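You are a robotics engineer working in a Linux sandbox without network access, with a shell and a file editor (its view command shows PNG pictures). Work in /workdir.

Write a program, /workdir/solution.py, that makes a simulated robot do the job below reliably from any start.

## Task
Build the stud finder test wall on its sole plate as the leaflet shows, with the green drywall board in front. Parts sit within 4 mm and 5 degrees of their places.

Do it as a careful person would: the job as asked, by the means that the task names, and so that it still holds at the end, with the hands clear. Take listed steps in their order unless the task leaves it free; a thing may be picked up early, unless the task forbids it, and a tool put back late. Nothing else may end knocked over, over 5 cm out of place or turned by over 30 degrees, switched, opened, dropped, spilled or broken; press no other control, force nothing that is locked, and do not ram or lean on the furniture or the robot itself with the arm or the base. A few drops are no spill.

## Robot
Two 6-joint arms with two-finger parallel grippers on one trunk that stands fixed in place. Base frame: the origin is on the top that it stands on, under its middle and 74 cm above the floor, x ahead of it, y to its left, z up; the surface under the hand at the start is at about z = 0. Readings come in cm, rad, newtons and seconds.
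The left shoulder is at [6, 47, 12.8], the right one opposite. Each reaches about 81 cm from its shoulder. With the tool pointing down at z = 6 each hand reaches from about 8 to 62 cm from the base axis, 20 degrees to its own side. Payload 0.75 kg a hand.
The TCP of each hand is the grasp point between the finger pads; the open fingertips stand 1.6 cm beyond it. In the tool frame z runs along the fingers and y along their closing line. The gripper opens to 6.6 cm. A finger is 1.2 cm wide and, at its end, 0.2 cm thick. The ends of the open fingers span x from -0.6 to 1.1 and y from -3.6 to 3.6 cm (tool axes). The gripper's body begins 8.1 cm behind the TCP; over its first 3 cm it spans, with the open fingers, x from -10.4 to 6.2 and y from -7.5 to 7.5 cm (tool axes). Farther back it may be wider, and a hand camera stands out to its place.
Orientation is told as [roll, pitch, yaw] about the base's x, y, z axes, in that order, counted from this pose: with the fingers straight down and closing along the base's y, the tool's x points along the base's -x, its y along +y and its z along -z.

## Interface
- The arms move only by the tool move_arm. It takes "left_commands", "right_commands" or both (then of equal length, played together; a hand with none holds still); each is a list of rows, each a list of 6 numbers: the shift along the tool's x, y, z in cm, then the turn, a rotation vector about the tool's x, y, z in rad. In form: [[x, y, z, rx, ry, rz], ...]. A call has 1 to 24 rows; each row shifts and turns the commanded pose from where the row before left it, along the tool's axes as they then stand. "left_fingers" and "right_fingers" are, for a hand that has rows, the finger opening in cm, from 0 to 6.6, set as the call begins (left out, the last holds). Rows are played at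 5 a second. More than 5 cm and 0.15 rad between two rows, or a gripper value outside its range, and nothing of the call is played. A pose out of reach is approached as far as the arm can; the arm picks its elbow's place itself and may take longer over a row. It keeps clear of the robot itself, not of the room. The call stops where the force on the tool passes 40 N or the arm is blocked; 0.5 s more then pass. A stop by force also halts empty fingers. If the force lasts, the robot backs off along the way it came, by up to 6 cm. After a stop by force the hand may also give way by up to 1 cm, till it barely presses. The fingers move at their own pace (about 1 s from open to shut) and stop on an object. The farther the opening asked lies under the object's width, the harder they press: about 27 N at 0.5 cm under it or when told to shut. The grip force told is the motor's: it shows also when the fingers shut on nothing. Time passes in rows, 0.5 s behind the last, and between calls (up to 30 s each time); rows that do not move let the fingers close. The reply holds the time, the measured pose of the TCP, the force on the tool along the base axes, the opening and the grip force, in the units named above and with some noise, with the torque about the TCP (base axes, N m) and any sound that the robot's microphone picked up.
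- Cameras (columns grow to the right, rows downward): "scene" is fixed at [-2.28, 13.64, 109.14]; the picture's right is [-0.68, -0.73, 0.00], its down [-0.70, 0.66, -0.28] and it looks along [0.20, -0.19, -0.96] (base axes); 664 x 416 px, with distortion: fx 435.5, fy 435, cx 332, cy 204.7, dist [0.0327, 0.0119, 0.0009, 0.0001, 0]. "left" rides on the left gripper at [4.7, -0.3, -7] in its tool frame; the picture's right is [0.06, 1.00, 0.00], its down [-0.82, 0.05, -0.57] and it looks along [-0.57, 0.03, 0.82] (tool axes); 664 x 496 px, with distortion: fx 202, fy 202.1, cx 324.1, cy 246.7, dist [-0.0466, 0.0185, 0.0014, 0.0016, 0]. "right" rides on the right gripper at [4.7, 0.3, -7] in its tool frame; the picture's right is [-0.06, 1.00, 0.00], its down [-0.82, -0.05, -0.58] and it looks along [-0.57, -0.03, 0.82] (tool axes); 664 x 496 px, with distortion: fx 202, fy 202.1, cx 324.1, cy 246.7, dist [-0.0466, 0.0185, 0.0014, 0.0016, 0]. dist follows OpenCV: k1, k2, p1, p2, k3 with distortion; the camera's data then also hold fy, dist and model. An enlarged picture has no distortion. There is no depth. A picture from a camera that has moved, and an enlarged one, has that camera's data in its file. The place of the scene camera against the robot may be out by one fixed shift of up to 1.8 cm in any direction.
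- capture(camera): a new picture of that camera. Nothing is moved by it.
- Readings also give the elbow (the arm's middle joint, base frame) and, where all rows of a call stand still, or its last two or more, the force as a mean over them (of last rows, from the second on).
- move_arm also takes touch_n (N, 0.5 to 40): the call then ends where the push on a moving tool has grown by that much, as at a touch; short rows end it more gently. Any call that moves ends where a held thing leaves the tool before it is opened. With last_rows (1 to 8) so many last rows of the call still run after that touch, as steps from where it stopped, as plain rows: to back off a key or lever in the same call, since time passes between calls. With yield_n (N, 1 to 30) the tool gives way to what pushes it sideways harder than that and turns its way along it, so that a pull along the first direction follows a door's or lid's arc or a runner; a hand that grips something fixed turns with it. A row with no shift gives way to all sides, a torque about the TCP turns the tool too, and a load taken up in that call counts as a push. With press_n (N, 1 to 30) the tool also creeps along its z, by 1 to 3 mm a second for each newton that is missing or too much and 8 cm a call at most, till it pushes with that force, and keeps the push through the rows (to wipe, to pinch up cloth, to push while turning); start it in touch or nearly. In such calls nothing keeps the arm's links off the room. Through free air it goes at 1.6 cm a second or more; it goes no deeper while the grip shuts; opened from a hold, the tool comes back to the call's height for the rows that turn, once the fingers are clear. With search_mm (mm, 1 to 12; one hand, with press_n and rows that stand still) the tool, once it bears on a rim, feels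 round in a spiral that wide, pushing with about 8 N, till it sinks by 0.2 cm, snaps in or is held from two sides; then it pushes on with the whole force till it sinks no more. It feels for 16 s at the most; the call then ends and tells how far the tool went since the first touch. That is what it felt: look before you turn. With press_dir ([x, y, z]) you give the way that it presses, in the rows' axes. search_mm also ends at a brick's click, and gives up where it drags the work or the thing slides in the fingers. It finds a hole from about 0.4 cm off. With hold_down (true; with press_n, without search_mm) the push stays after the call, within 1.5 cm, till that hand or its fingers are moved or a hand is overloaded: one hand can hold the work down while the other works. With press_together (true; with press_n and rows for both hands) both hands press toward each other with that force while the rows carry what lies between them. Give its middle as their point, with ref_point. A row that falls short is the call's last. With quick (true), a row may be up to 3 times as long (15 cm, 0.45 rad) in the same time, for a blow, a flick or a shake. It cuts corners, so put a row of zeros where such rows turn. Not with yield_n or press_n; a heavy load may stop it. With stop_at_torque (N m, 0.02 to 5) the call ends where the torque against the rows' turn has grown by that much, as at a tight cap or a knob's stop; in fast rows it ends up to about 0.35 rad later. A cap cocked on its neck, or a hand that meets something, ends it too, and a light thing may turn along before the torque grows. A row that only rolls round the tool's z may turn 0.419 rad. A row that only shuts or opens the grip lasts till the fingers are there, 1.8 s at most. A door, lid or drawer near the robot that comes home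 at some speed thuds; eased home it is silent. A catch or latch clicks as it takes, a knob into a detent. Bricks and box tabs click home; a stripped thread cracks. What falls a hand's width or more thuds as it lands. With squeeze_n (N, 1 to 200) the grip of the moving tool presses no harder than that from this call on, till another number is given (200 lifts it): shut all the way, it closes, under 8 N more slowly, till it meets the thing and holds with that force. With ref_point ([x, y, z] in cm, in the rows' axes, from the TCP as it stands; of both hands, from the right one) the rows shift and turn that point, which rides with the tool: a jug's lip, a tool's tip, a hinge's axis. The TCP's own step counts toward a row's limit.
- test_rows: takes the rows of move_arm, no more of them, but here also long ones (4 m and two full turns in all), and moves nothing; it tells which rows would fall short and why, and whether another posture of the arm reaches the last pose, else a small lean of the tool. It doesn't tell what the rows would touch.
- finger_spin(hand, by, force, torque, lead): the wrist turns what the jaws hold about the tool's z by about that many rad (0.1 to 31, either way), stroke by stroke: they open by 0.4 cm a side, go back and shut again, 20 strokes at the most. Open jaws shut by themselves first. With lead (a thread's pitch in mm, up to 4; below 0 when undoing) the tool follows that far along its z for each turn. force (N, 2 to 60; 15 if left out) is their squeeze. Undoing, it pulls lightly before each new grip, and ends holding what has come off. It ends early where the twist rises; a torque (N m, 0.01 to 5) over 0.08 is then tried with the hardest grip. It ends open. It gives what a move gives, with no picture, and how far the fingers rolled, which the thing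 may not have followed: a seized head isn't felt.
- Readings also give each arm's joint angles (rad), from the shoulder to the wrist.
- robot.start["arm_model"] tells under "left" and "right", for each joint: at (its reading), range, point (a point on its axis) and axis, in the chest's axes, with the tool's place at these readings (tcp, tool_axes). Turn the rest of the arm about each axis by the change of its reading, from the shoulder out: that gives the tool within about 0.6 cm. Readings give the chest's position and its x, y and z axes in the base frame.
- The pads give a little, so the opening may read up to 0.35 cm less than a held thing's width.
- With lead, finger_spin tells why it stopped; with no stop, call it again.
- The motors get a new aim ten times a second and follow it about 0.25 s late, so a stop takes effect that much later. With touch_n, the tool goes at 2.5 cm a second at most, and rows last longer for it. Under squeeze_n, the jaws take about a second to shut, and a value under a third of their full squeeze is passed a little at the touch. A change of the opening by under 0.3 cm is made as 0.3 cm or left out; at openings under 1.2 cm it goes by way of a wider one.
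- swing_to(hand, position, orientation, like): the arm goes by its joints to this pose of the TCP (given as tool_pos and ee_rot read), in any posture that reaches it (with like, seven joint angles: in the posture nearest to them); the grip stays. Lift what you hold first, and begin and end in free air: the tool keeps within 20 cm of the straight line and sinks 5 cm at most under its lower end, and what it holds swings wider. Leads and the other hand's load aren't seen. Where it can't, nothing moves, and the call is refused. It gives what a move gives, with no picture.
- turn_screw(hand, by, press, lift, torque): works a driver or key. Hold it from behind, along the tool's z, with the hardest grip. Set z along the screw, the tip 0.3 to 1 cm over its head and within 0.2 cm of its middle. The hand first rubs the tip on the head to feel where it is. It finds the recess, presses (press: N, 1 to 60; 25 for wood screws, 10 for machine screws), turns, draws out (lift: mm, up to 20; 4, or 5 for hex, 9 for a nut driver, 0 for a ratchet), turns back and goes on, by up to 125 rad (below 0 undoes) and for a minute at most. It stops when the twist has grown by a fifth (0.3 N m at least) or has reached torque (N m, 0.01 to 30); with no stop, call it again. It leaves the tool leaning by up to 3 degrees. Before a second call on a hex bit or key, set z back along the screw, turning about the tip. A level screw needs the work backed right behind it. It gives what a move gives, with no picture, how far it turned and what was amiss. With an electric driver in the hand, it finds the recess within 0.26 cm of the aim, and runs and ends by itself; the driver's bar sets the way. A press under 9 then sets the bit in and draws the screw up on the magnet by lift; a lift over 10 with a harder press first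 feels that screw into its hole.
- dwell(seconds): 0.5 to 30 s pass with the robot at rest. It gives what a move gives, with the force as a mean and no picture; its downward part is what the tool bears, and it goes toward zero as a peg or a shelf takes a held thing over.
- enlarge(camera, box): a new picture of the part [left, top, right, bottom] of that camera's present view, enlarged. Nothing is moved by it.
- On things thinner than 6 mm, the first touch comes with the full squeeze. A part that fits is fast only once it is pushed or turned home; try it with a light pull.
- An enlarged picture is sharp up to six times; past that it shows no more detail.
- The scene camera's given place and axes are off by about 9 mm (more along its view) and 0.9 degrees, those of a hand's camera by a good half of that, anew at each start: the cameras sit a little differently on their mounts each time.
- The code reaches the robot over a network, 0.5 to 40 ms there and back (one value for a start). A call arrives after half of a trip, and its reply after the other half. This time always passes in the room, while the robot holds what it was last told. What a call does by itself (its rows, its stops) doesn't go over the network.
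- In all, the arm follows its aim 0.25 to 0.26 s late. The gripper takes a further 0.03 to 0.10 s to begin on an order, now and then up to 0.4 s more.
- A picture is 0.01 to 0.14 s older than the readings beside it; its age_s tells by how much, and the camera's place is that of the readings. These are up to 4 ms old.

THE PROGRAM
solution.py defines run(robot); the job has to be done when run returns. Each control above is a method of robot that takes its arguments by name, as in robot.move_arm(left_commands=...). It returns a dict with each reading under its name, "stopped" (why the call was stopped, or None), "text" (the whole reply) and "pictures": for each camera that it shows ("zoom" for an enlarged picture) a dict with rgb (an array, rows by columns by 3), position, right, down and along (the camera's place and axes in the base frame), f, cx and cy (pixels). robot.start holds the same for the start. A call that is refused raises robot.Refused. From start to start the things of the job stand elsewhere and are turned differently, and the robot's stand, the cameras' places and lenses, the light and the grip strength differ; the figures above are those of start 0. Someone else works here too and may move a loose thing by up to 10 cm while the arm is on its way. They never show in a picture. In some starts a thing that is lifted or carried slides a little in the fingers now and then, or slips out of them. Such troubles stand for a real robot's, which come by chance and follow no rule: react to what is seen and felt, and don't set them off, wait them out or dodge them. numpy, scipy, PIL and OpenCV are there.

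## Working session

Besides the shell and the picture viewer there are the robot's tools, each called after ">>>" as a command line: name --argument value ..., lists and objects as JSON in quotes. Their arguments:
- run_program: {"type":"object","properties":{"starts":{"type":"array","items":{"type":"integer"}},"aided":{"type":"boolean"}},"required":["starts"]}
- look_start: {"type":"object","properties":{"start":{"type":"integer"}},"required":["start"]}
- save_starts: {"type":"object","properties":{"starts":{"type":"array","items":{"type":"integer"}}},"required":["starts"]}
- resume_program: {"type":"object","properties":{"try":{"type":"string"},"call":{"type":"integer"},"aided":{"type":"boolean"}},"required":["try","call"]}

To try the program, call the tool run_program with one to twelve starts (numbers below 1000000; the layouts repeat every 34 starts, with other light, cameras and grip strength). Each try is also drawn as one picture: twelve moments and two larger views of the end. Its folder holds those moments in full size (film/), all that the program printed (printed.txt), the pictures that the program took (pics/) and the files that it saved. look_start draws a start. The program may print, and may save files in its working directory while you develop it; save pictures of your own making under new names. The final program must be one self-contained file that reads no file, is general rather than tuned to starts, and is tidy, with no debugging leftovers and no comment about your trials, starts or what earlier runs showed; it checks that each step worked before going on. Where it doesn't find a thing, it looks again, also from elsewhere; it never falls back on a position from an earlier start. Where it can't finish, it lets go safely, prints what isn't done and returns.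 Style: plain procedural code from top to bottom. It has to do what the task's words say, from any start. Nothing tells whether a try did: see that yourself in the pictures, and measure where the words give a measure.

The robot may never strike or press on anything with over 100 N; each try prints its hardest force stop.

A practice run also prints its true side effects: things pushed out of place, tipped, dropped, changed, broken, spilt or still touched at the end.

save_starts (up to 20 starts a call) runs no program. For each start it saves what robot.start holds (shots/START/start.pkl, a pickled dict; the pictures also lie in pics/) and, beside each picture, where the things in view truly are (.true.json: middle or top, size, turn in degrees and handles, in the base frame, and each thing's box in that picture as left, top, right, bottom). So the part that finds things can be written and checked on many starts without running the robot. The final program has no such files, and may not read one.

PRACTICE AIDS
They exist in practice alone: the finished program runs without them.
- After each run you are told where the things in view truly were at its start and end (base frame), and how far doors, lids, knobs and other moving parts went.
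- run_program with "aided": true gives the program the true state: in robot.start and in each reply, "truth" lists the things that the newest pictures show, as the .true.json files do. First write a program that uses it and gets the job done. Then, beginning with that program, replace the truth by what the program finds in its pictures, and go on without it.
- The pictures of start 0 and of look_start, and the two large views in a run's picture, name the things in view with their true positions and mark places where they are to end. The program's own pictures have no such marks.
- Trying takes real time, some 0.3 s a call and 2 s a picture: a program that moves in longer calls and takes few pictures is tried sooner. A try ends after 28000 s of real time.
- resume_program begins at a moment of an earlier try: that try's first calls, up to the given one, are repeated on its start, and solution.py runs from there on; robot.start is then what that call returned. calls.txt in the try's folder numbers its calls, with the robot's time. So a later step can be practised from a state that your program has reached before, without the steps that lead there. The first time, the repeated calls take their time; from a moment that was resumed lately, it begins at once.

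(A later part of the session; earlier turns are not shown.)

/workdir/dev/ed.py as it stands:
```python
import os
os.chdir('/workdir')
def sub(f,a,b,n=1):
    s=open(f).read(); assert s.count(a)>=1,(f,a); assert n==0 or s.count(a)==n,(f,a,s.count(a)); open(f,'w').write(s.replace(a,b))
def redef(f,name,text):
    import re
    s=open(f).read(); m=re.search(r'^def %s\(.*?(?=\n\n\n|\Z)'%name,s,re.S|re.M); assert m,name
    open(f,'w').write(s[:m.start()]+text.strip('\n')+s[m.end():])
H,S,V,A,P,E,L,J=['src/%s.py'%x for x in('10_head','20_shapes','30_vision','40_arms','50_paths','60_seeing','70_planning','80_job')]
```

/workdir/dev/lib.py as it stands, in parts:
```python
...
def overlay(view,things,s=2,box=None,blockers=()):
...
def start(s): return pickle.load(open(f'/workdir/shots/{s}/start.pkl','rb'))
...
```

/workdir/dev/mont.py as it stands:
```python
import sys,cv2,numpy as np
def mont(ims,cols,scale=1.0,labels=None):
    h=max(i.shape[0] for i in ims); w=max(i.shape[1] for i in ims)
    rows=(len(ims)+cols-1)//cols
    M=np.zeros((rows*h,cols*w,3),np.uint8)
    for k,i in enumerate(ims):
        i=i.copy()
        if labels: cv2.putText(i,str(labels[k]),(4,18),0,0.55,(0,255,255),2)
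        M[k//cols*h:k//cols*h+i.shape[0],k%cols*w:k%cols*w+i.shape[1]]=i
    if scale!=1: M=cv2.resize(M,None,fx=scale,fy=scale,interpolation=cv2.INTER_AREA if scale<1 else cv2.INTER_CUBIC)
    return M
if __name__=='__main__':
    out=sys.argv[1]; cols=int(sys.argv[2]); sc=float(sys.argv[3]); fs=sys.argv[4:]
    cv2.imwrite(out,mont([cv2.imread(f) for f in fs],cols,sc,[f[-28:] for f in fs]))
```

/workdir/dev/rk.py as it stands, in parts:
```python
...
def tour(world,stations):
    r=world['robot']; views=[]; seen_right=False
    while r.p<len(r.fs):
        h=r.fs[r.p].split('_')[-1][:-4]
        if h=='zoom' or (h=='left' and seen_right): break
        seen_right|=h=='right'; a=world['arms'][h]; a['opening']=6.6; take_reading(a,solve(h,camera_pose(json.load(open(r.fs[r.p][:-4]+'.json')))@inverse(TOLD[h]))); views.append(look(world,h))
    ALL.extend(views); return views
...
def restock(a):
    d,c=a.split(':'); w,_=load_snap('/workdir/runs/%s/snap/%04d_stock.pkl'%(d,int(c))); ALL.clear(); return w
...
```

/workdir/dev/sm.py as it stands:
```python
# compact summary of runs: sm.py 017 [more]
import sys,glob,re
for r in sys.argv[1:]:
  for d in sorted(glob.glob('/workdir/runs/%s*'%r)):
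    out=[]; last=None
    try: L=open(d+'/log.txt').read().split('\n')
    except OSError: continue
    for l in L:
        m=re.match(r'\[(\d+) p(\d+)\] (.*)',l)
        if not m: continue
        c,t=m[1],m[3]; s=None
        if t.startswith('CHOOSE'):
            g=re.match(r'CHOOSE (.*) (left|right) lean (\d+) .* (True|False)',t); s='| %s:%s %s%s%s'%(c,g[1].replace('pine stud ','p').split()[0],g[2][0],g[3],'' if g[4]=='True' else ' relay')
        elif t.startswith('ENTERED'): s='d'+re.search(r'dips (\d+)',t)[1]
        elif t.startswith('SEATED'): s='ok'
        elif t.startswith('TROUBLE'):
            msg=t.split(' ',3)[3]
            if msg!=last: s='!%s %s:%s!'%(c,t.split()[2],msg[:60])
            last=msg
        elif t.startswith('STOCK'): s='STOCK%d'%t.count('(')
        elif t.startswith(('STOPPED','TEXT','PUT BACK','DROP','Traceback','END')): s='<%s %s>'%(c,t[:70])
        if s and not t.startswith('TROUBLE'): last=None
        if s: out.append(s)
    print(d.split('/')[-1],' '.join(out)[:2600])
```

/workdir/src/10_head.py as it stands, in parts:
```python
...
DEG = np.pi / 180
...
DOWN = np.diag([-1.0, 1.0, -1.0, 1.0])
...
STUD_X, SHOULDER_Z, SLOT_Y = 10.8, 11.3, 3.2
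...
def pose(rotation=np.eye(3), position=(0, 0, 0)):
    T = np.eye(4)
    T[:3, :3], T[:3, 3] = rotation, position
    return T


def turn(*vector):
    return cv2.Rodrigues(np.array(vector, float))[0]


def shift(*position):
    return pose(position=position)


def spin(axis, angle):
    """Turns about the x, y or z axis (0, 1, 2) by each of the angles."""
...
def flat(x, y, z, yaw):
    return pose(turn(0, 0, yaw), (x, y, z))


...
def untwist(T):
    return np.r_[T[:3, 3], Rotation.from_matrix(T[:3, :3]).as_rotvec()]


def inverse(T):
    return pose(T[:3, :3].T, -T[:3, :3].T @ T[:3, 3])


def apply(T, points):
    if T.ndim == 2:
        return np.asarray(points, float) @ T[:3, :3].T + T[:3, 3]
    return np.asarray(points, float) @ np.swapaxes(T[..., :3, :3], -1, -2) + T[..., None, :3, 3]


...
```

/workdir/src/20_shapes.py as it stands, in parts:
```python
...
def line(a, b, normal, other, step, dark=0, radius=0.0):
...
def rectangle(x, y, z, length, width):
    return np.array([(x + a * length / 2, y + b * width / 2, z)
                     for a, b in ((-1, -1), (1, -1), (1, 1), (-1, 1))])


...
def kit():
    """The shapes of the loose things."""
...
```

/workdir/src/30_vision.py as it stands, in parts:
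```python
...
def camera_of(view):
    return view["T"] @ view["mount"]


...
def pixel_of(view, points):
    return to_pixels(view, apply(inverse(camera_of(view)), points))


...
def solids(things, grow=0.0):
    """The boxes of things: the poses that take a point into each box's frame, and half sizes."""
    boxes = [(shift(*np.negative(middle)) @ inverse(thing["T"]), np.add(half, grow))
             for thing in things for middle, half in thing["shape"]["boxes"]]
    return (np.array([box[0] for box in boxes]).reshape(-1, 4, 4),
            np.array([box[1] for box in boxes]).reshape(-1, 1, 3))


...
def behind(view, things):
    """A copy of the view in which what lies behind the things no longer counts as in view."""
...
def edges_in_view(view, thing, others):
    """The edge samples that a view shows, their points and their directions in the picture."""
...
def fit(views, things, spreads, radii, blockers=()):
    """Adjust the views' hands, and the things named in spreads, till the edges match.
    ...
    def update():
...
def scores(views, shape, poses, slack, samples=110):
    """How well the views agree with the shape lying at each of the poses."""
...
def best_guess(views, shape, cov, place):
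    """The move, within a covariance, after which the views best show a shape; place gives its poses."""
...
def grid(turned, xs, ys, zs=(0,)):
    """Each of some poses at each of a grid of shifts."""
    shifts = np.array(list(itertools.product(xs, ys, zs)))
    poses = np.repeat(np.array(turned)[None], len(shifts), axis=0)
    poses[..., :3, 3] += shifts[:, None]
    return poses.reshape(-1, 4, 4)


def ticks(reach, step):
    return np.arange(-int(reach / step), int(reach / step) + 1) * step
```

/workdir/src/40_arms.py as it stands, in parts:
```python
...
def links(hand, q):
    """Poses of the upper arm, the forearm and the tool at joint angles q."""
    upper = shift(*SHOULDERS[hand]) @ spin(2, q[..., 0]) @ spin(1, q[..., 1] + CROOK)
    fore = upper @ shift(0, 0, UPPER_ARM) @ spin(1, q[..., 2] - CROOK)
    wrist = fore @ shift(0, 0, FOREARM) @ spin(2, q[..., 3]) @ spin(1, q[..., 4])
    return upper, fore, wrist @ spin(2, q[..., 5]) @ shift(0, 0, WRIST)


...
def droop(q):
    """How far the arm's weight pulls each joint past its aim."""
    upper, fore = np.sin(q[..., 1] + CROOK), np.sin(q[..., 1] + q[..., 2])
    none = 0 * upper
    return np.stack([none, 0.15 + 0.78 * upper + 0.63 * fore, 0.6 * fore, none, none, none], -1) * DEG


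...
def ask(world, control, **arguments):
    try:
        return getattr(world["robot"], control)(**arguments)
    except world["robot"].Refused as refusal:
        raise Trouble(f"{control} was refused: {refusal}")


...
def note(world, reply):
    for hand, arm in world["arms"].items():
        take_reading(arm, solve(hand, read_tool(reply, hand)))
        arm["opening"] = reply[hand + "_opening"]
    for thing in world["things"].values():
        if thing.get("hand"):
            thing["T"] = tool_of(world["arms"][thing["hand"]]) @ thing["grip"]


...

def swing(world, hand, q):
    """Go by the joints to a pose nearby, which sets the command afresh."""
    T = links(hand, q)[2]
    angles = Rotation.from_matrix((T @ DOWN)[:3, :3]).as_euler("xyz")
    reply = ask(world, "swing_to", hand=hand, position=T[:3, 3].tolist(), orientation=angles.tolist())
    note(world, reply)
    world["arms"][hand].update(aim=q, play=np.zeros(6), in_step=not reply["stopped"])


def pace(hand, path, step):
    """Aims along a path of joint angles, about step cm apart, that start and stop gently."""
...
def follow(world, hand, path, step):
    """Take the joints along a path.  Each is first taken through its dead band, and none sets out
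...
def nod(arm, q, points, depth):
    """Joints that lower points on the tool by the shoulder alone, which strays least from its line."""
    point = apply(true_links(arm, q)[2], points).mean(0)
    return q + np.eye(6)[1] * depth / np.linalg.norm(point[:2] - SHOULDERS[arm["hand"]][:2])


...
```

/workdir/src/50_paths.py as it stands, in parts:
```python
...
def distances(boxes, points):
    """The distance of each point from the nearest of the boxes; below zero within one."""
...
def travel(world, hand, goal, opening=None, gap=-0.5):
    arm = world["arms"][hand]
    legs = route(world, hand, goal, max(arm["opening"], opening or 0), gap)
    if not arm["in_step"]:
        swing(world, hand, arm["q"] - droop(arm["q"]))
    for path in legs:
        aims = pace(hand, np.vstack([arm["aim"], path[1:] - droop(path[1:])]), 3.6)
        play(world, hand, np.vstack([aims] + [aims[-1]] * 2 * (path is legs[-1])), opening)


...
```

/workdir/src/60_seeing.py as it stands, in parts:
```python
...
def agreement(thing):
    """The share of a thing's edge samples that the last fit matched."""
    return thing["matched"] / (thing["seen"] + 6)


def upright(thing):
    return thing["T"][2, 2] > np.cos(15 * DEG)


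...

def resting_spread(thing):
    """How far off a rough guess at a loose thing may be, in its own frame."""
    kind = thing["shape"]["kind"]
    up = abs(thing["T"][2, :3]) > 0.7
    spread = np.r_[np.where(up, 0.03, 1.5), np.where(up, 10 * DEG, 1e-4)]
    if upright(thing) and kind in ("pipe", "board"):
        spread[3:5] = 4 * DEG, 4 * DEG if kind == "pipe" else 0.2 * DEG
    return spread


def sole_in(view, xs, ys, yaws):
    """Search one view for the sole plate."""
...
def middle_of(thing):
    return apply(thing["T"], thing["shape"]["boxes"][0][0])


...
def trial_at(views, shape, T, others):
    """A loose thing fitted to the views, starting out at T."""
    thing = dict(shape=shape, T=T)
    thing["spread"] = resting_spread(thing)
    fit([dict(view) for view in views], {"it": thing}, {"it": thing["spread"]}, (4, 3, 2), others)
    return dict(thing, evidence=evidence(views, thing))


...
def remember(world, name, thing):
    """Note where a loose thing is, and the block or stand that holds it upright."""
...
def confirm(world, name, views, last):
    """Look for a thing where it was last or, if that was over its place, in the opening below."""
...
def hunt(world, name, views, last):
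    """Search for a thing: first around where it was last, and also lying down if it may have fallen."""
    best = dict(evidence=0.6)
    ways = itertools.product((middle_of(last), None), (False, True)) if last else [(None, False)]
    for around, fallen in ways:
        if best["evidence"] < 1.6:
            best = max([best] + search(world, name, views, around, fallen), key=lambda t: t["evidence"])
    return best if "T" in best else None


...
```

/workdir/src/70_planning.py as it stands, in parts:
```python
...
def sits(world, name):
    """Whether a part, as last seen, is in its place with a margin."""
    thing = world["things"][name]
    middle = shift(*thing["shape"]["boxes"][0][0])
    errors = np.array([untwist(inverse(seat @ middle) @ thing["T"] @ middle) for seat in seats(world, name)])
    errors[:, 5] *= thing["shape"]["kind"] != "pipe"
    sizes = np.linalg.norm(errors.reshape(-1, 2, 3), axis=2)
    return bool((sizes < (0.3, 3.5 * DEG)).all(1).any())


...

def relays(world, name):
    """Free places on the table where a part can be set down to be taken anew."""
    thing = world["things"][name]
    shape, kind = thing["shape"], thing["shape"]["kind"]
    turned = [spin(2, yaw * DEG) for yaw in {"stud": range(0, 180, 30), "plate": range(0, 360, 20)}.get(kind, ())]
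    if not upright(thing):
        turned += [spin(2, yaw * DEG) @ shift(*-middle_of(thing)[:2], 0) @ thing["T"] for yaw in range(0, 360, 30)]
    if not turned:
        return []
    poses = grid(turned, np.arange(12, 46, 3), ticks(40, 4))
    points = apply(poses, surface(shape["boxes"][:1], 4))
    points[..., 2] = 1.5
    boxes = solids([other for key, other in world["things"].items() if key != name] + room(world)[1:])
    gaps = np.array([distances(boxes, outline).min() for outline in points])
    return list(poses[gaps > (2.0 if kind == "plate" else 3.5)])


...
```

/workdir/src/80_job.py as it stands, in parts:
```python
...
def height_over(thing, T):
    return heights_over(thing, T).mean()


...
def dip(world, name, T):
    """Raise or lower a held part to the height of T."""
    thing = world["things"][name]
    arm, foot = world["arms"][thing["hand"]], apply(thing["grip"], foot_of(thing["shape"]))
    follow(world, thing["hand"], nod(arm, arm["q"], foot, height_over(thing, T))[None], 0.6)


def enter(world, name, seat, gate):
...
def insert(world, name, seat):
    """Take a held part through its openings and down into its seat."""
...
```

```bash
cd /workdir && python dev/sm.py 020 | cut -c1-2000
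```

```text
020_start15 STOCK10 | 35:p1 r36 d1 ok | 84:p2 l0 <94 DROP pine stud 2 from 13.0> <95 TEXT heard: thud> !96 pick:forced drop! STOCK9 | 123:p2 l0 d3 ok | 187:steel l20 d1 ok | 230:top l20 d1 ok | 276:copper r20 d1 d2 ok | 359:white r10 <370 DROP white pipe from 13.0> <371 TEXT heard: thud> !372 pick:forced drop! STOCK5 | 399:white r48 relay !405 sight:the white pipe is no longer where it was! STOCK5 | 434:white r48 relay !440 sight:the white pipe is no longer where it was! STOCK5 | 469:white r48 relay !476 sight:the white pipe is no longer where it was! STOCK5 | 505:white r60 relay <512 STOPPED move_arm stopped in row 8 (right hand): the force on the tool > !512 play:the right arm was stopped: stopped in row 8 (right hand): th! STOCK5 | 542:white r60 relay <549 STOPPED move_arm stopped in row 8 (right hand): the force on the tool > !549 play:the right arm was stopped: stopped in row 8 (right hand): th! STOCK5 | 579:white r48 relay !585 sight:the white pipe is no longer where it was! STOCK5 | 614:white r60 relay <621 STOPPED move_arm stopped in row 9 (right hand): the force on the tool > !621 play:the right arm was stopped: stopped in row 9 (right hand): th! | 628:blue r10 d1 d2 ok | 711:plywood r0 d1 ok | 758:drywall r0 d1 ok <797 END t=2176>
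020_start17 STOCK10 | 34:p1 l28 d1 ok | 87:p2 l0 <97 DROP pine stud 2 from 15.0> <98 TEXT heard: thud> !99 pick:forced drop! STOCK9 | 126:p2 l0 d1 ok | 168:steel l10 d1 ok | 212:top l20 d7 ok | 270:copper r36 <283 DROP copper pipe from 4.5> !285 pick:forced drop! STOCK6 | 314:copper r36 d7 d1 ok | 413:white r20 d4 d1 ok | 506:blue r20 <518 DROP blue conduit from 4.1> !520 pick:forced drop! STOCK4 | 548:blue r20 d1 d1 ok | 621:plywood r20 d4 ok | 682:drywall r10 d1 ok <726 END t=1996>
020_start19 STOCK10 | 37:p1 l36 d1 ok | 88:p2 l0 d1 ok | 137:steel l20 <151 DROP steel stud from 10.4> <152 TEXT heard: thud> !153 pick:forced drop! STOCK8 | 181:steel l48 !367 watch:the steel stud is not where it should be! !560 enter:the steel stud does not go in! <560 PUT BACK steel stud> STOCK8 | 607:steel l60 !614 sight:the steel stud is no longer where it was! STOCK8 | 643:steel l60 !650 sight:the steel stud is no longer where it was! STOCK8 | 701:steel l48 d1 ok | 762:top l20 <966 STOPPED move_arm stopped in row 6 (left hand): the held thing left the> !966 play:the top plate slipped out of the fingers! STOCK7 ok | 998:copper r28 d1 d1 ok | 1086:white r20 <1099 DROP white pipe from 12.9> <1100 TEXT heard: thud> !1101 pick:forced drop! STOCK5 | 1129:white r20 d2 d1 ok | 1243:blue r10 d1 d1 ok | 1330:plywood r10 d1 ok | 1387:drywall r0 d1 ok <1434 END t=3301>
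020_start20 STOCK10 | 36:p1 l36 <48 DROP pine stud 1 from 12.4> <49 TEXT heard: thud> !50 pick:forced drop! STOCK10 | 77:p1 l120 relay | 109:p1 l36 d2 ok | 157:p2 l0 d4 ok | 206:steel l20 <218 DROP steel stud from 5.3> !220 pick:forced drop! STOCK8 !266 choose:no way to bring the steel stud to its place! STOCK8 !308 choose:no way to bring the steel stud to its place! STOCK7 STOCK7 STOCK8 !470 choose:no way to bring the steel stud to its place! STOCK7 STOCK8 !572 choose:no way to bring the steel stud to its place! <572 END t=2718>
020_start21 STOCK10 | 37:p2 l0 relay | 69:p2 r0 d1 ok | 110:p1 l0 <122 DROP pine stud 1 from 12.9> <123 TEXT heard: thud> !124 pick:forced drop! STOCK8 STOCK9 | 233:p1 r48 !236 sight:the pine stud 1 is no longer where it was! STOCK9 | 303:p1 l60 !310 sight:the pine stud 1 is no longer where it was!
020_start22 STOCK10 | 37:p2 l36 <52 DROP pine stud 2 from 4.2> !54 pick:forced drop! STOCK10 | 83:p2 l10 relay | 117:p2 r0 d1 ok | 159:p1 l0 d4 ok | 207:steel l20 d1 ok | 262:top l20 d1 ok | 307:copper r28 <319 DROP copper pipe from 11.1> <320 TEXT heard: thud> !321 pick:forced drop! STOCK6 | 348:copper r28 d6 d1 ok | 503:white r20 d2 d1 ok | 573:blue r10 <584 DROP blue conduit from 7.4> !586 pick:forced drop! STOCK4 | 635:blue r12 !637 sight:the blue conduit is no longer where it was! STOCK3 STOCK3 STOCK3 STOCK3 STOCK3 STOCK4 | 1003:blue r12 !1006 sight:the blue conduit is no longer where it was! | 1011:plywood r0 d4 ok | 1092:drywall r0 d1 ok <1138 END t=3571>
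```

```bash
cd /workdir/dev && cat > /tmp/a.py <<'X'
from lib import *
M=pickle.load(open('/workdir/runs/020_start19/moves.pkl','rb'))
for c,h,aims,q,pl,F in M:
    if h=='left' and (195<=c<=380 and len(aims)>=5 or 340<c<380):
        e=untwist(inverse(links(h,q)[2])@links(h,aims[-1]+droop(q))[2])
        print(c,len(aims),'aim',aims[-1].round(2),'min',aims.min(0)[[2,4]].round(2),'max',aims.max(0)[[1,4]].round(2),'lag deg',((aims[-1]+droop(q)-q)/DEG).round(1),'e',e[:3].round(1))
X
PYTHONPATH=. python /tmp/a.py | cut -c1-230
```

```text
Traceback (most recent call last):
  File "/tmp/a.py", line 1, in <module>
    from lib import *
  File "/workdir/dev/lib.py", line 3, in <module>
    for _f in sorted(glob.glob('/workdir/src/*.py')): exec(compile(open(_f).read(),_f,'exec'))
                                                      ~~~~^^^^^^^^^^^^^^^^^^^^^^^^^^^^^^^^^^^^
  File "/workdir/src/10_head.py", line 11, in <module>
    import cv2
ModuleNotFoundError: No module named 'cv2'
```

```bash
cd /workdir/dev && echo $PYTHONPATH; cp /tmp/a.py tmp_a.py; python tmp_a.py | cut -c1-230
```

```text
195 14 aim [-0.45  0.27  1.45 -0.37  2.    2.53] min [1.45 1.66] max [0.42 2.  ] lag deg [-0.1 -0.6 -0.6 -0.6  0.5 -1.1] e [-0.5  0.1 -0.5]
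197 29 aim [-1.41  0.36  1.04  0.85  1.54  1.78] min [1.04 1.53] max [0.36 1.99] lag deg [-0.3  0.8 -1.   0.6  0.1  0. ] e [ 0.   0.4 -0. ]
198 7 aim [-1.39  0.55  0.85  0.85  1.52  1.79] min [0.85 1.52] max [0.55 1.54] lag deg [ 0.3  1.  -0.8  0.5 -0.1  0.1] e [-0.   0.2  0.6]
200 5 aim [-1.41  0.56  0.91  0.89  1.49  1.75] min [0.87 1.49] max [0.56 1.52] lag deg [-0.5  0.6  0.3  0.7  0.  -0.4] e [-0.6  0.2  0.2]
201 15 aim [-1.41  0.62  1.24  0.95  1.24  1.44] min [0.92 1.24] max [0.62 1.48] lag deg [-0.3  1.  -0.2  0.4  0.2  0.3] e [-0.6  0.1  0.3]
206 5 aim [-1.39  0.63  1.24  0.93  1.22  1.44] min [1.24 1.22] max [0.63 1.24] lag deg [ 0.3  1.1 -0.9  0.3  0.5  0.4] e [-0.1  0.   0.6]
212 5 aim [-1.39  0.67  1.23  0.93  1.22  1.43] min [1.23 1.22] max [0.67 1.22] lag deg [ 0.3  1.4 -0.6  0.1  0.2  0.2] e [-0.5 -0.   0.8]
214 5 aim [-1.39  0.63  1.23  0.93  1.22  1.43] min [1.23 1.22] max [0.64 1.22] lag deg [ 0.2 -0.7 -0.3  0.4  0.1  0. ] e [ 0.9  0.  -0.4]
222 5 aim [-1.4   0.67  1.23  0.93  1.22  1.43] min [1.23 1.22] max [0.67 1.22] lag deg [-0.2  1.4 -0.6  0.2  0.4  0.3] e [-0.8  0.1  0.6]
224 5 aim [-1.4   0.64  1.23  0.93  1.22  1.43] min [1.23 1.22] max [0.65 1.22] lag deg [-0.2 -0.7 -0.3  0.4 -0.1  0.1] e [ 0.7  0.3 -0.6]
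225 5 aim [-1.4   0.62  1.23  0.93  1.22  1.43] min [1.23 1.22] max [0.63 1.22] lag deg [-0.1 -0.6 -0.5  0.4  0.1  0. ] e [ 0.7  0.2 -0.6]
235 5 aim [-1.4   0.67  1.23  0.93  1.22  1.43] min [1.23 1.22] max [0.67 1.22] lag deg [-0.2  1.2 -0.4  0.2 -0.1  0.4] e [-0.8  0.2  0.5]
237 5 aim [-1.4   0.63  1.23  0.93  1.22  1.43] min [1.23 1.22] max [0.64 1.22] lag deg [-0.2 -0.3 -0.7  0.5  0.6  0. ] e [ 0.6  0.2 -0.6]
247 6 aim [-1.4   0.67  1.24  0.93  1.22  1.44] min [1.24 1.22] max [0.67 1.22] lag deg [-0.3  1.4 -0.2  0.3  0.5  0.2] e [-0.9 -0.   0.6]
249 5 aim [-1.4   0.63  1.24  0.93  1.22  1.44] min [1.24 1.22] max [0.64 1.22] lag deg [-0.2 -0.5 -0.1  0.4  0.4  0. ] e [ 0.4  0.  -0.5]
255 6 aim [-1.39  0.67  1.23  0.93  1.22  1.43] min [1.23 1.22] max [0.67 1.22] lag deg [ 0.3  1.6 -0.8  0.5  0.4  0.1] e [-0.5  0.   0.9]
257 5 aim [-1.39  0.63  1.23  0.93  1.22  1.43] min [1.23 1.22] max [0.64 1.22] lag deg [ 0.3 -0.6 -0.6  0.3  0.   0.1] e [ 1.   0.1 -0.4]
262 6 aim [-1.39  0.67  1.23  0.93  1.22  1.44] min [1.23 1.22] max [0.67 1.22] lag deg [ 0.3  1.4 -0.2  0.4 -0.   0.1] e [-0.6 -0.1  1. ]
264 5 aim [-1.39  0.64  1.23  0.93  1.22  1.44] min [1.23 1.22] max [0.65 1.22] lag deg [ 0.2 -0.6 -0.4  0.5  0.4 -0.1] e [ 0.9 -0.  -0.3]
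265 5 aim [-1.39  0.62  1.23  0.93  1.22  1.44] min [1.23 1.22] max [0.63 1.22] lag deg [ 0.2 -0.9 -0.4  0.6  0.  -0.1] e [ 1.1  0.1 -0.5]
272 6 aim [-1.39  0.68  1.22  0.93  1.22  1.44] min [1.22 1.22] max [0.68 1.22] lag deg [ 0.2  1.4 -0.3  0.4  0.   0. ] e [-0.6 -0.1  0.9]
274 5 aim [-1.39  0.64  1.22  0.93  1.22  1.44] min [1.22 1.22] max [0.65 1.22] lag deg [ 0.2 -0.6 -0.3  0.4  0.5 -0.1] e [ 0.8 -0.1 -0.4]
275 5 aim [-1.39  0.63  1.22  0.93  1.22  1.44] min [1.22 1.22] max [0.64 1.22] lag deg [ 0.1 -0.7 -0.5  0.4  0.2 -0.1] e [ 0.9  0.1 -0.4]
284 5 aim [-1.4   0.68  1.23  0.93  1.22  1.44] min [1.23 1.22] max [0.68 1.22] lag deg [-0.2  1.7 -0.6  0.1  0.1  0.2] e [-1.   0.2  0.7]
286 5 aim [-1.4   0.64  1.23  0.93  1.22  1.44] min [1.23 1.22] max [0.65 1.22] lag deg [-0.1 -0.5 -0.5  0.3 -0.2  0.2] e [ 0.6  0.3 -0.5]
287 5 aim [-1.4   0.63  1.23  0.93  1.22  1.44] min [1.23 1.22] max [0.64 1.22] lag deg [-0.1 -0.6 -0.5  0.4  0.   0.1] e [ 0.8  0.3 -0.6]
292 6 aim [-1.39  0.67  1.24  0.93  1.22  1.43] min [1.24 1.22] max [0.67 1.22] lag deg [ 0.5  1.5 -0.  -0.  -0.   0.3] e [-0.8 -0.3  1.2]
294 5 aim [-1.39  0.64  1.24  0.93  1.22  1.43] min [1.24 1.22] max [0.65 1.22] lag deg [ 0.4 -0.5 -0.2  0.2  0.2 -0. ] e [ 0.7 -0.1 -0.1]
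295 5 aim [-1.39  0.62  1.24  0.93  1.22  1.43] min [1.24 1.22] max [0.63 1.22] lag deg [ 0.3 -0.5 -0.2  0.3  0.3  0. ] e [ 0.8 -0.1 -0.1]
298 6 aim [-1.39  0.68  1.24  0.93  1.22  1.43] min [1.24 1.22] max [0.68 1.22] lag deg [ 0.3  1.8 -0.3  0.2  0.2 -0.1] e [-1.  -0.2  1.2]
300 5 aim [-1.39  0.63  1.24  0.93  1.22  1.43] min [1.24 1.22] max [0.65 1.22] lag deg [ 0.3 -0.5 -0.3  0.4  0.1 -0. ] e [ 0.8 -0.  -0.2]
301 5 aim [-1.39  0.62  1.24  0.93  1.22  1.43] min [1.24 1.22] max [0.63 1.22] lag deg [ 0.3 -0.5 -0.1  0.5  0.1 -0.1] e [ 0.8 -0.1 -0.1]
307 6 aim [-1.4   0.67  1.22  0.93  1.22  1.43] min [1.22 1.22] max [0.67 1.22] lag deg [-0.2  1.4 -0.4  0.2 -0.  -0.1] e [-0.9  0.2  0.6]
309 5 aim [-1.4   0.64  1.22  0.93  1.22  1.43] min [1.22 1.22] max [0.65 1.22] lag deg [-0.1 -0.7 -0.   0.4  0.1 -0.2] e [ 0.6  0.1 -0.5]
313 6 aim [-1.4   0.6   1.26  0.95  1.19  1.41] min [1.23 1.19] max [0.63 1.22] lag deg [-0.1 -0.6  0.   0.7  0.3 -0.5] e [ 0.6 -0.  -0.4]
315 6 aim [-1.39  0.65  1.27  0.95  1.19  1.4 ] min [1.27 1.19] max [0.65 1.19] lag deg [ 0.2  1.3  0.1  0.3  0.3 -0.2] e [-0.8 -0.3  0.9]
317 5 aim [-1.39  0.62  1.27  0.95  1.19  1.4 ] min [1.27 1.19] max [0.63 1.19] lag deg [ 0.1 -0.7 -0.   0.6  0.1 -0.2] e [ 0.8 -0.  -0.3]
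318 5 aim [-1.39  0.6   1.27  0.95  1.19  1.4 ] min [1.27 1.19] max [0.61 1.19] lag deg [ 0.1 -0.7  0.1  0.7  0.2 -0.4] e [ 0.8 -0.1 -0.3]
323 6 aim [-1.4   0.66  1.26  0.95  1.19  1.41] min [1.26 1.19] max [0.66 1.19] lag deg [-0.2  1.6 -0.4  0.2  0.1 -0.2] e [-1.   0.1  0.7]
325 5 aim [-1.4   0.63  1.26  0.95  1.19  1.41] min [1.26 1.19] max [0.64 1.19] lag deg [-0.2 -0.7  0.3  0.5 -0.3 -0.4] e [ 0.4  0.1 -0.5]
326 5 aim [-1.4   0.61  1.26  0.95  1.19  1.41] min [1.26 1.19] max [0.63 1.19] lag deg [-0.2 -0.9  0.4  0.6 -0.  -0.4] e [ 0.5  0.  -0.6]
331 6 aim [-1.39  0.66  1.28  0.95  1.19  1.4 ] min [1.28 1.19] max [0.66 1.19] lag deg [ 0.4  1.5  0.5  0.1 -0.1 -0.4] e [-1.  -0.4  1.2]
333 5 aim [-1.39  0.62  1.28  0.95  1.19  1.4 ] min [1.28 1.19] max [0.63 1.19] lag deg [ 0.2 -0.5  0.5  0.6  0.1 -0.6] e [ 0.5 -0.3 -0. ]
334 5 aim [-1.39  0.61  1.28  0.95  1.19  1.4 ] min [1.28 1.19] max [0.62 1.19] lag deg [ 0.2 -0.8  0.5  0.7 -0.4 -0.5] e [ 0.7 -0.1 -0.2]
341 2 aim [-1.39  0.6   1.26  0.95  1.19  1.41] min [1.26 1.19] max [0.6  1.19] lag deg [ 0.4 -0.8 -0.4  0.7 -0.1 -0. ] e [ 1.1  0.1 -0.3]
342 2 aim [-1.39  0.63  1.26  0.95  1.19  1.41] min [1.26 1.19] max [0.63 1.19] lag deg [ 0.3  0.8 -0.4  0.7 -0.1  0. ] e [-0.   0.   0.6]
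343 6 aim [-1.39  0.66  1.26  0.95  1.19  1.41] min [1.26 1.19] max [0.66 1.19] lag deg [ 0.3  1.2  0.   0.2  0.  -0.2] e [-0.7 -0.2  1. ]
344 3 aim [-1.39  0.67  1.26  0.95  1.19  1.41] min [1.26 1.19] max [0.67 1.19] lag deg [ 0.3  1.5  0.2  0.2 -0.1 -0.3] e [-0.9 -0.3  1.1]
345 5 aim [-1.39  0.62  1.26  0.95  1.19  1.41] min [1.26 1.19] max [0.63 1.19] lag deg [ 0.2 -0.8  0.1  0.5  0.3 -0.3] e [ 0.8 -0.2 -0.3]
346 4 aim [-1.39  0.61  1.26  0.95  1.19  1.41] min [1.26 1.19] max [0.62 1.19] lag deg [ 0.2 -0.8  0.2  0.6 -0.2 -0.4] e [ 0.8 -0.1 -0.3]
349 3 aim [-1.4   0.6   1.27  0.95  1.19  1.4 ] min [1.27 1.19] max [0.61 1.19] lag deg [-0.3 -0.9  0.6  0.5 -0.3 -0.4] e [ 0.4  0.1 -0.5]
350 2 aim [-1.4   0.61  1.27  0.95  1.19  1.4 ] min [1.27 1.19] max [0.61 1.19] lag deg [-0.2 -0.8  0.7  0.5 -0.3 -0.5] e [ 0.3 -0.  -0.5]
351 6 aim [-1.4   0.66  1.27  0.95  1.19  1.4 ] min [1.27 1.19] max [0.66 1.19] lag deg [ 0.1  1.5  0.6 -0.  -0.3 -0.6] e [-1.4 -0.2  1.1]
352 3 aim [-1.4   0.67  1.27  0.95  1.19  1.4 ] min [1.27 1.19] max [0.67 1.19] lag deg [ 0.1  1.7  0.7 -0.  -0.4 -0.5] e [-1.6 -0.3  1.2]
353 5 aim [-1.4   0.62  1.27  0.95  1.19  1.4 ] min [1.27 1.19] max [0.64 1.19] lag deg [-0.  -0.7  0.7  0.4 -0.2 -0.7] e [ 0.3 -0.1 -0.2]
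354 5 aim [-1.4   0.61  1.27  0.95  1.19  1.4 ] min [1.27 1.19] max [0.62 1.19] lag deg [-0.  -0.6  0.5  0.8 -0.1 -0.6] e [ 0.5 -0.1 -0.3]
357 3 aim [-1.39  0.6   1.28  0.95  1.19  1.39] min [1.28 1.19] max [0.61 1.19] lag deg [ 0.4 -0.9  0.8  0.8 -0.2 -0.9] e [ 0.7 -0.3 -0.1]
358 2 aim [-1.39  0.6   1.26  0.94  1.19  1.39] min [1.26 1.19] max [0.6  1.19] lag deg [ 0.3 -1.   0.2  0.8 -0.4 -1. ] e [ 1.  -0.  -0.3]
361 5 aim [-1.41  0.59  1.28  0.94  1.19  1.38] min [1.27 1.19] max [0.6  1.19] lag deg [-0.5 -0.9  1.   0.7 -0.2 -1.2] e [ 0.1 -0.  -0.6]
362 3 aim [-1.42  0.59  1.29  0.94  1.19  1.37] min [1.28 1.19] max [0.59 1.19] lag deg [-0.5 -0.8  1.   0.5 -0.3 -0.8] e [-0.  -0.  -0.5]
363 2 aim [-1.42  0.62  1.29  0.94  1.19  1.37] min [1.29 1.19] max [0.62 1.19] lag deg [-0.6  0.8  0.9  0.6 -0.3 -0.6] e [-1.2 -0.1  0.4]
368 11 aim [-1.42  0.55  1.22  0.92  1.25  1.45] min [1.22 1.2 ] max [0.58 1.25] lag deg [-0.3 -1.3  0.7  0.6 -0.6 -0.7] e [ 0.6  0.1 -0.8]
369 13 aim [-1.42  0.51  0.92  0.87  1.47  1.7 ] min [0.92 1.26] max [0.55 1.47] lag deg [-0.3 -1.1  0.9  0.6 -0.5 -0.7] e [ 0.5 -0.1 -0.6]
370 5 aim [-1.4   0.54  0.91  0.88  1.49  1.75] min [0.91 1.47] max [0.54 1.49] lag deg [ 0.3  0.2  0.9  1.1 -0.5 -0.7] e [-0.  -0.1  0.6]
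372 4 aim [-1.4   0.55  0.93  0.89  1.48  1.74] min [0.92 1.48] max [0.55 1.48] lag deg [ 0.3  0.3  1.6  0.7 -0.6 -0.7] e [-0.5 -0.2  0.9]
373 15 aim [-1.4   0.61  1.26  0.95  1.23  1.43] min [0.94 1.23] max [0.61 1.47] lag deg [ 0.2  0.8  1.1  1.  -0.4 -1.3] e [-0.7 -0.3  0.9]
377 6 aim [-1.4   0.63  1.28  0.95  1.21  1.41] min [1.26 1.21] max [0.63 1.23] lag deg [ 0.1  0.6  1.   0.7 -0.3 -0.9] e [-0.6 -0.3  0.7]
```

```bash
cd /workdir && rm dev/tmp_a.py; ls runs/020_start*/snap/*stock* | tr '\n' ' '; cat dev/b2.py dev/rs.py; python - <<'X'
import pickle
s=pickle.load(open('shots/0/start.pkl','rb')); print([k for k in s])
X
```

```text
runs/020_start15/snap/0009_stock.pkl runs/020_start15/snap/0097_stock.pkl runs/020_start15/snap/0373_stock.pkl runs/020_start15/snap/0408_stock.pkl runs/020_start15/snap/0443_stock.pkl runs/020_start15/snap/0479_stock.pkl runs/020_start15/snap/0515_stock.pkl runs/020_start15/snap/0552_stock.pkl runs/020_start15/snap/0588_stock.pkl runs/020_start17/snap/0008_stock.pkl runs/020_start17/snap/0100_stock.pkl runs/020_start17/snap/0287_stock.pkl runs/020_start17/snap/0522_stock.pkl runs/020_start19/snap/0009_stock.pkl runs/020_start19/snap/0154_stock.pkl runs/020_start19/snap/0581_stock.pkl runs/020_start19/snap/0617_stock.pkl runs/020_start19/snap/0653_stock.pkl runs/020_start19/snap/0969_stock.pkl runs/020_start19/snap/1102_stock.pkl runs/020_start20/snap/0009_stock.pkl runs/020_start20/snap/0051_stock.pkl runs/020_start20/snap/0223_stock.pkl runs/020_start20/snap/0266_stock.pkl runs/020_start20/snap/0308_stock.pkl runs/020_start20/snap/0368_stock.pkl runs/020_start20/snap/0428_stock.pkl runs/020_start20/snap/0470_stock.pkl runs/020_start20/snap/0530_stock.pkl runs/020_start21/snap/0009_stock.pkl runs/020_start21/snap/0125_stock.pkl runs/020_start21/snap/0187_stock.pkl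 runs/020_start21/snap/0237_stock.pkl runs/020_start21/snap/0313_stock.pkl runs/020_start22/snap/0009_stock.pkl runs/020_start22/snap/0057_stock.pkl runs/020_start22/snap/0322_stock.pkl runs/020_start22/snap/0587_stock.pkl runs/020_start22/snap/0638_stock.pkl runs/020_start22/snap/0699_stock.pkl runs/020_start22/snap/0759_stock.pkl runs/020_start22/snap/0819_stock.pkl runs/020_start22/snap/0879_stock.pkl runs/020_start22/snap/0939_stock.pkl from rk import *
import re
d,name=sys.argv[1],sys.argv[2]; S=int(re.search(r'start(\d+)',d)[1])
w,_=load_snap(sorted(glob.glob('/workdir/runs/'+d+'/snap/*stock.pkl'))[0]); w['robot'].p=2
views=tour(w,None); find_sole(w,views); n1=len(views)
if len(sys.argv)>3: views+=tour(w,None)
tt=true_things(S); off=w['things']['sole plate']['T']@inverse(tt['sole plate']['T'])
for n in kit():
    if n==name: break
    t=hunt(w,n,views,None)
    if t and n!='leaflet':
        fit(views,{n:t},{n:t['spread']},(4,3,2),w['things'].values())
        for v in views: v['prior'],v['cov']=v['T'],v['fitted']
    if t: remember(w,n,t)
for tr in search(w,name,views,None,False): print('  trial',middle_of(tr),yaw_of(tr['T'])/DEG,tr['T'][2,:2]/DEG,tr['matched'],tr['seen'],tr['evidence'])
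others=list(w['things'].values()); B=[behind(v,[o for o in others if o['shape'].get('kind')!='leaflet']) for v in views]
t=dict(tt[name],T=off@tt[name]['T']); print('truth',middle_of(t))
for k in range(2):
    V=[dict(v) for v in B]; fit(V,{name:t},{name:resting_spread(t)},(6,4,3,2),others); print(' fit from truth',middle_of(t),t['matched'],t['seen'],evidence(B,t),evidence(V,t),np.array([scores([v],t['shape'],t['T'][None],1.5)[0] for v in B]),np.array([scores([v],t['shape'],t['T'][None],1.5)[0] for v in V]))
cv2.imwrite('/tmp/m1.png',mont([overlay(v,[t],1,blockers=others) for v in V if v['hand']=='right'][-6:],3,.9))
import lib
from lib import *
def resight(f):
    w,ex=load_snap(f); hand,name,reach=ex; V=[]; f0=lib.fit; T0=w['things'][name]['T']
    def fit(views,things,*a): f0(views,things,*a); V.append((views[0],things[name]))
    lib.fit=fit
    try: lib.sight(w,*ex)
    except Trouble as e: print(e)
    lib.fit=f0; v,t=V[-1]; print(name,t['matched'],t['seen'],'view moved',untwist(inverse(v['prior'])@v['T'])*[1,1,1,57,57,57],'thing',untwist(inverse(T0)@t['T'])*[1,1,1,57,57,57],'sd',np.sqrt(np.diag(v['cov']))*[1,1,1,57,57,57])
    return w,v,t,name
if __name__=='__main__':
    ims=[]
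    for a in sys.argv[1:]:
        d,c=a.split(':'); w,v,t,n=resight(glob.glob('/workdir/runs/%s/snap/%04d_sight.pkl'%(d,int(c)))[0])
        ims.append(overlay(v,[t],1.5,blockers=[o for k,o in w['things'].items() if k!=n]))
    cv2.imwrite('/tmp/m1.png',mont(ims,2,.8))
['stopped', 'text', 'clock', 'left_tool_pos', 'left_ee_rot', 'left_wrist_force', 'left_ft_torque', 'left_opening', 'left_grip_force', 'left_joint angles', 'left_elbow', 'right_tool_pos', 'right_ee_rot', 'right_wrist_force', 'right_ft_torque', 'right_opening', 'right_grip_force', 'right_joint angles', 'right_elbow', 'chest position', 'chest axes', 'pictures', 'arm_model']
```

```bash
cd /workdir && cp -r src /tmp/src_before_fallen && mkdir -p bak && cp -r src bak/src_020 && python - <<'X'
import sys; sys.path.insert(0,'dev')
from ed import *
# --- resync after pressing
sub(J,'''    follow(world, thing["hand"], nod(arm, arm["q"], foot, height_over(thing, T))[None], 0.6)
''','''    follow(world, thing["hand"], nod(arm, arm["q"], foot, height_over(thing, T))[None], 0.6)
    arm["in_step"] = False
''')
redef(A,'swing','''
def swing(world, hand, q):
    """Go by the joints to a pose nearby, which sets the command afresh."""
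    arm, T = world["arms"][hand], links(hand, q)[2]
    angles = Rotation.from_matrix((T @ DOWN)[:3, :3]).as_euler("xyz")
    reply = ask(world, "swing_to", hand=hand, position=T[:3, 3].tolist(), orientation=angles.tolist(),
                like=arm["posture"])
    note(world, reply)
    arm.update(aim=q, play=np.zeros(6), in_step=not reply["stopped"])
''')
sub(A,'''        arm["opening"] = reply[hand + "_opening"]
''','''        arm.update(opening=reply[hand + "_opening"], posture=list(reply[hand + "_joint angles"]))
''')
sub(P,'''    if not arm["in_step"]:
        swing(world, hand, arm["q"] - droop(arm["q"]))
''','''    if not arm["in_step"]:
        with contextlib.suppress(Trouble):
            swing(world, hand, arm["q"] - droop(arm["q"]))
''')
# --- fallen parts
redef(E,'resting_spread','''
def resting_spread(thing):
    """How far off a rough guess at a loose thing may be, in its own frame."""
    kind, rise = thing["shape"]["kind"], abs(thing["T"][2, :3])
    propped = rise.max() < np.cos(2 * DEG) and (kind == "plate" or not upright(thing))
    height, tilt = (0.6, 4 * DEG) if propped else (0.03, 1e-4)
    spread = np.r_[np.where(rise > 0.7, height, 1.5), np.where(rise > 0.7, 10 * DEG, tilt)]
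    if upright(thing) and kind in ("pipe", "board"):
        spread[3:5] = 4 * DEG, 4 * DEG if kind == "pipe" else 0.2 * DEG
    return spread
''')
redef(E,'stances','''
def stances(shape):
    """The ways in which a thing may stand, turned all round, with its middle on the z axis."""
    middle, half = shape["boxes"][0]
    ways = {"stud": [(np.eye(4), half[2], 90, 15)],
            "plate": [(np.eye(4), half[2], 180, 6)],
            "pipe": [(spin(1, tilt * DEG), half[2] + 0.6, 180, step)
                     for tilt, step in ((0, 360), (4, 60), (8, 36))],
            "board": [(spin(0, tilt * DEG), middle[2] + 0.8, 90, 6) for tilt in (-7, 0, 7)],
            "leaflet": [(np.eye(4), half[2], 48, 4)]}[shape["kind"]]
    return [flat(0, 0, height, (yaw - 90) * DEG) @ T @ shift(*np.negative(middle))
            for T, height, reach, step in ways for yaw in np.arange(-reach, reach, step)]


def sprawls(shape):
    """The ways in which a fallen part may lie: on the table, on a block, or propped on one."""
    (middle, half), along_x = shape["boxes"][0], spin(1, 90 * DEG)
    sides = {"stud": [along_x, along_x @ spin(2, 90 * DEG)], "pipe": [along_x],
             "plate": [np.eye(4)], "board": [spin(0, 90 * DEG)]}[shape["kind"]]
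    poses, step = [], 10 if shape["kind"] == "stud" else 6
    for side, (lift, slope) in itertools.product(sides, ((0, 0), (3, 0), (1.6, 1), (2.5, 1))):
        height = abs(side[2, :3]) @ half + lift
        lying = spin(1, slope * np.arcsin(lift / max(half))) @ side @ shift(*np.negative(middle))
        poses += [flat(0, 0, height, yaw * DEG) @ lying for yaw in range(0, 360 if slope else 180, step)]
    return poses


def reversals(shape, T):
    """The poses with which a lying stud or plate at T is easily confused: end for end."""
    if shape["kind"] == "stud":
        axis = int(abs(T[2, 1]) > 0.7)
        return [T @ shift(0, 0, length) @ spin(axis, np.pi) for length in (SHOULDER_Z, 13.3)]
    return [T @ spin(2, np.pi)] * (shape["kind"] == "plate")
''')
redef(E,'sketch','''
def sketches(shape, height, fallen):
    """Rough likenesses of a thing at the origin: its colour, and the sides of a slim one."""
    kind, half, none = shape["kind"], shape["boxes"][0][1], (0, 0, 0)
    cores = [np.outer((0.6, 0.9, 1.2, 1.5, 1.8), (0, 0, height))]
    if fallen and kind != "board":
        rod = np.outer(np.linspace(-0.7, 0.7, 5), (max(half), 0, 0))
        cores = [apply(flat(0, 0, height + lift, yaw * DEG), rod)
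                 for yaw in range(0, 180, 15) for lift in (0, 2.2)]
    elif kind in ("plate", "leaflet"):
        cores = [rectangle(0, 0, 1.8, 2.8, 2.8) if kind == "plate" else rectangle(0, 0, 13, 4, 20)]
    slim = kind in ("stud", "pipe") or fallen and kind == "plate"
    return [dict(colour=shape["colour"], skin=np.c_[core, np.zeros_like(core)],
                 edges=np.vstack([np.zeros((0, 14))] + [line(core[0], core[-1], none, none, 1.5, 0, radius)
                                                        for radius in (-half[1], half[1]) * slim]))
            for core in cores]
''')
redef(E,'search','''
def likely_spots(views, name, height, around, fallen, others):
    """Free places on the table, those first where the views show something like the thing."""
    xs, ys = np.arange(-12, 66, 0.7), ticks(72, 0.7)
    if name == "leaflet":
        xs, ys = np.arange(30, 70, 1.6), ticks(50, 1.6)
    elif around is not None:
        xs, ys = around[0] + ticks(13, 0.7), around[1] + ticks(13, 0.7)
    spots = grid([np.eye(4)], xs, ys)
    spots = spots[distances(solids(others), spots[:, :3, 3] + (0, 0, height + 0.5 + 3 * fallen)) > 0.3]
    likeness = [scores(views, sketch, spots, 4) for sketch in sketches(kit()[name], height, fallen)]
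    return spots[np.argsort(-np.max(likeness, axis=0))]


def search(world, name, views, around, fallen):
    """The likeliest matches for a thing in views: around a place, or anywhere within reach."""
    shape = kit()[name]
    turned = sprawls(shape) if fallen else stances(shape)
    others = [thing for key, thing in world["things"].items() if name not in key]
    views = [behind(view, [thing for thing in others if thing["shape"].get("kind") != "leaflet"])
             for view in views]
    spots = likely_spots(views, name, apply(turned[0], shape["boxes"][0][0])[2], around, fallen, others)
    spots = spots[:300 if fallen else min(1500, 30000 // len(turned))]
    poses = (spots[:, None] @ np.array(turned)).reshape(-1, 4, 4)
    score = scores(views, shape, poses, 2.5, 50)
    middles, trials = apply(poses, [shape["boxes"][0][0]])[:, 0], []
    for _ in range(3):
        best = score.argmax()
        score[np.linalg.norm(middles - middles[best], axis=1) < 3] = -np.inf
        pivot = shift(*middles[best])
        turns = [pivot @ spin(2, yaw * DEG) @ inverse(pivot) @ poses[best] for yaw in (-6, -2, 0, 2, 6)]
        near = grid(turns, ticks(0.7, 0.3), ticks(0.7, 0.3))
        trials.append(trial_at(views, shape, near[scores(views, shape, near, 1.5).argmax()], others))
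    best = max(trials, key=lambda trial: trial["evidence"] + agreement(trial))
    guesses = reversals(shape, best["T"]) * fallen
    if agreement(best) < 0.8:
        cov = np.diag(np.minimum(best["spread"], np.repeat((0.5, 4 * DEG), 3)) ** 2)
        guesses = [T @ best_guess(views, shape, cov, lambda moves: T @ moves) for T in [best["T"]] + guesses]
    return trials + [trial_at(views, shape, T, others) for T in guesses]
''')
sub(E,'''    ways = itertools.product((middle_of(last), None), (False, True)) if last else [(None, False)]
''','''    falls = (False, True) if last and name != "leaflet" else (False,)
    ways = itertools.product((middle_of(last), None) if last else (None,), falls)
''')
sub(L,'''        turned += [spin(2, yaw * DEG) @ shift(*-middle_of(thing)[:2], 0) @ thing["T"] for yaw in range(0, 360, 30)]
''','''        turned += [spin(2, yaw * DEG) @ laid_flat(thing) for yaw in range(0, 360, 30)]
''')
sub(L,'''def relays(world, name):''','''def laid_flat(thing):
    """The pose of a fallen part flat on its lowest side, with its middle on the z axis."""
    (middle, half), rise = thing["shape"]["boxes"][0], thing["T"][2, :3]
    up = np.sign(rise) * (abs(rise) == abs(rise).max())
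    return pose(turn(*np.cross(up, (0, 0, np.pi / 2))), (0, 0, abs(up) @ half)) @ shift(*np.negative(middle))


def relays(world, name):''')
X
cat > dev/fp.py <<'X'
# fallen-part search replay: fp.py run:call:name ...
from rk import *
ims=[]
for a in sys.argv[1:]:
    d,c,name=a.split(':'); w=restock(d+':'+c); things,last=w['things'],w['last seen']
    last.update({n: things.pop(n) for n in kit() if n in things and not things[n].get("seated")})
    views=tour(w,None); t0=time.time()
    for n in kit():
        if n in things or n not in last: continue
        t=confirm(w,n,views,last[n])
        if t and n!='leaflet':
            fit(views,{n:t},{n:t['spread']},(4,3,2),things.values())
            for v in views: v['prior'],v['cov']=v['T'],v['fitted']
        if t: remember(w,n,t)
    print(a,'missing',[n for n in kit() if n not in things],'last',middle_of(last[name]),'%.0fs'%(time.time()-t0))
    things.pop(name,None); best=None
    for around in (middle_of(last[name]),None):
        t0=time.time(); tr=search(w,name,views,around,True)
        for t in tr: print('   ',middle_of(t),'axis',t['T'][:3,2] if name!='top plate' else t['T'][:3,0],'%d/%d ev %.2f'%(t['matched'],t['seen'],t['evidence']))
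        print('    %.0fs'%(time.time()-t0))
        best=max(tr+([best] if best else []),key=lambda t:t['evidence'])
        if best['evidence']>1.6: break
    others=[o for k,o in things.items() if k!=name]
    V=[dict(v) for v in views]; t=dict(best); fit(V,{name:t},{name:t['spread']},(4,3,2),others)
    V.sort(key=lambda v:-len(edges_in_view(v,t,others)[0])/np.linalg.norm(camera_of(v)[:3,3]-middle_of(t)))
    for v in V[:3]:
        p=pixel_of(v,middle_of(t)); x=np.clip(p[0]-80,0,504); y=np.clip(p[1]-60,0,376)
        ims.append(cv2.resize(overlay(v,[t],3,(x,y,x+160,y+120),others),(480,360)))
cv2.imwrite('/tmp/m1.png',mont(ims,3,.8))
X
cd dev; time python fp.py '020_start15:373:white pipe' '020_start21:125:pine stud 1' '020_start22:587:blue conduit' '020_start20:223:steel stud' '020_start19:154:steel stud' '020_start20:51:pine stud 1'
```

```text
020_start15:373:white pipe missing ['white pipe'] last [ 13.91 -26.16  21.71] 3s
    [ 23.41 -23.8    2.85] axis [ 0.98 -0.02 -0.21] 516/618 ev 3.78
    [ 20.3  -23.77   3.58] axis [ 0.97 -0.01 -0.22] 349/544 ev 2.54
    [ 25.83 -23.62   1.23] axis [-1.    0.05  0.  ] 227/629 ev 0.00
    12s
020_start21:125:pine stud 1 missing ['pine stud 1'] last [27.42 15.93 18.52] 4s
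    [27.84 14.01  4.19] axis [-0.22  0.88 -0.41] 496/789 ev 1.43
    [20.4  17.87  1.28] axis [-0.1   0.99 -0.  ] 242/556 ev 0.83
    [20.43 20.57  3.63] axis [ 0.   -0.89 -0.45] 209/467 ev 0.00
    [27.83 14.04  4.17] axis [-0.23  0.88 -0.41] 495/789 ev 1.42
    [27.79 14.21  4.01] axis [ 0.23 -0.89  0.39] 605/840 ev 1.89
    [27.79 14.21  4.01] axis [ 0.23 -0.89  0.39] 603/840 ev 1.87
    17s
020_start22:587:blue conduit missing ['blue conduit'] last [ 24.39 -35.84  15.78] 2s
    [ 27.26 -27.99   3.78] axis [ 0.38  0.93 -0.  ] 439/560 ev 2.73
    [ 26.06 -30.94   3.79] axis [ 0.37  0.93 -0.  ] 346/555 ev 2.09
    [ 28.3  -25.33   3.91] axis [-0.36 -0.92 -0.18] 229/380 ev 1.70
    [ 27.26 -27.99   3.77] axis [ 0.38  0.93 -0.  ] 439/560 ev 2.72
    13s
020_start20:223:steel stud missing ['steel stud'] last [36.33 33.56 10.85] 3s
    [37.82 45.12  1.3 ] axis [ 0.31  0.95 -0.  ] 496/630 ev 1.92
    [45.29 30.06  2.61] axis [ 0.35  0.89 -0.28] 170/362 ev 0.00
    [37.54 44.71  4.29] axis [ 0.3   0.95 -0.  ] 265/620 ev 0.00
    [37.83 45.13  1.29] axis [ 0.31  0.95 -0.  ] 492/630 ev 1.90
    [37.9  45.37  1.32] axis [-0.31 -0.95  0.  ] 555/875 ev 1.55
    [37.91 45.38  1.31] axis [-0.31 -0.95  0.  ] 557/875 ev 1.55
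    15s
020_start19:154:steel stud missing ['steel stud'] last [38.46 25.86 15.93] 3s
    [29.38 26.61  1.89] axis [ 0.99  0.14 -0.  ] 446/739 ev 1.00
    [30.66 27.39  4.07] axis [-0.89 -0.21 -0.4 ] 342/870 ev 0.00
    [31.51 25.1   1.3 ] axis [-1.    0.07 -0.  ] 336/891 ev 0.00
    [29.41 26.61  1.88] axis [0.99 0.14 0.  ] 442/739 ev 1.01
    [31.21 26.85  1.92] axis [-0.99 -0.14 -0.  ] 736/991 ev 1.89
    [31.21 26.85  1.87] axis [-0.99 -0.14  0.  ] 726/992 ev 1.92
    16s
020_start20:51:pine stud 1 missing ['plywood board', 'pine stud 1'] last [26.07 21.27 18.26] 3s
    [29.99 31.19  1.3 ] axis [0.38 0.93 0.  ] 554/728 ev 2.02
    [29.34 31.81  4.63] axis [-0.32 -0.83 -0.46] 320/776 ev 0.00
    [32.11  9.44  1.3 ] axis [ 1. -0.  0.] 182/416 ev 0.00
    [30.   31.21  1.3 ] axis [0.38 0.93 0.  ] 556/729 ev 2.00
    [30.06 31.37  1.3 ] axis [-0.38 -0.93 -0.  ] 523/878 ev 1.59
    [30.1  31.46  1.3 ] axis [-0.38 -0.93  0.  ] 549/881 ev 1.57
    16s
real	1m52.044s
user	1m50.536s
sys	0m1.669s
```

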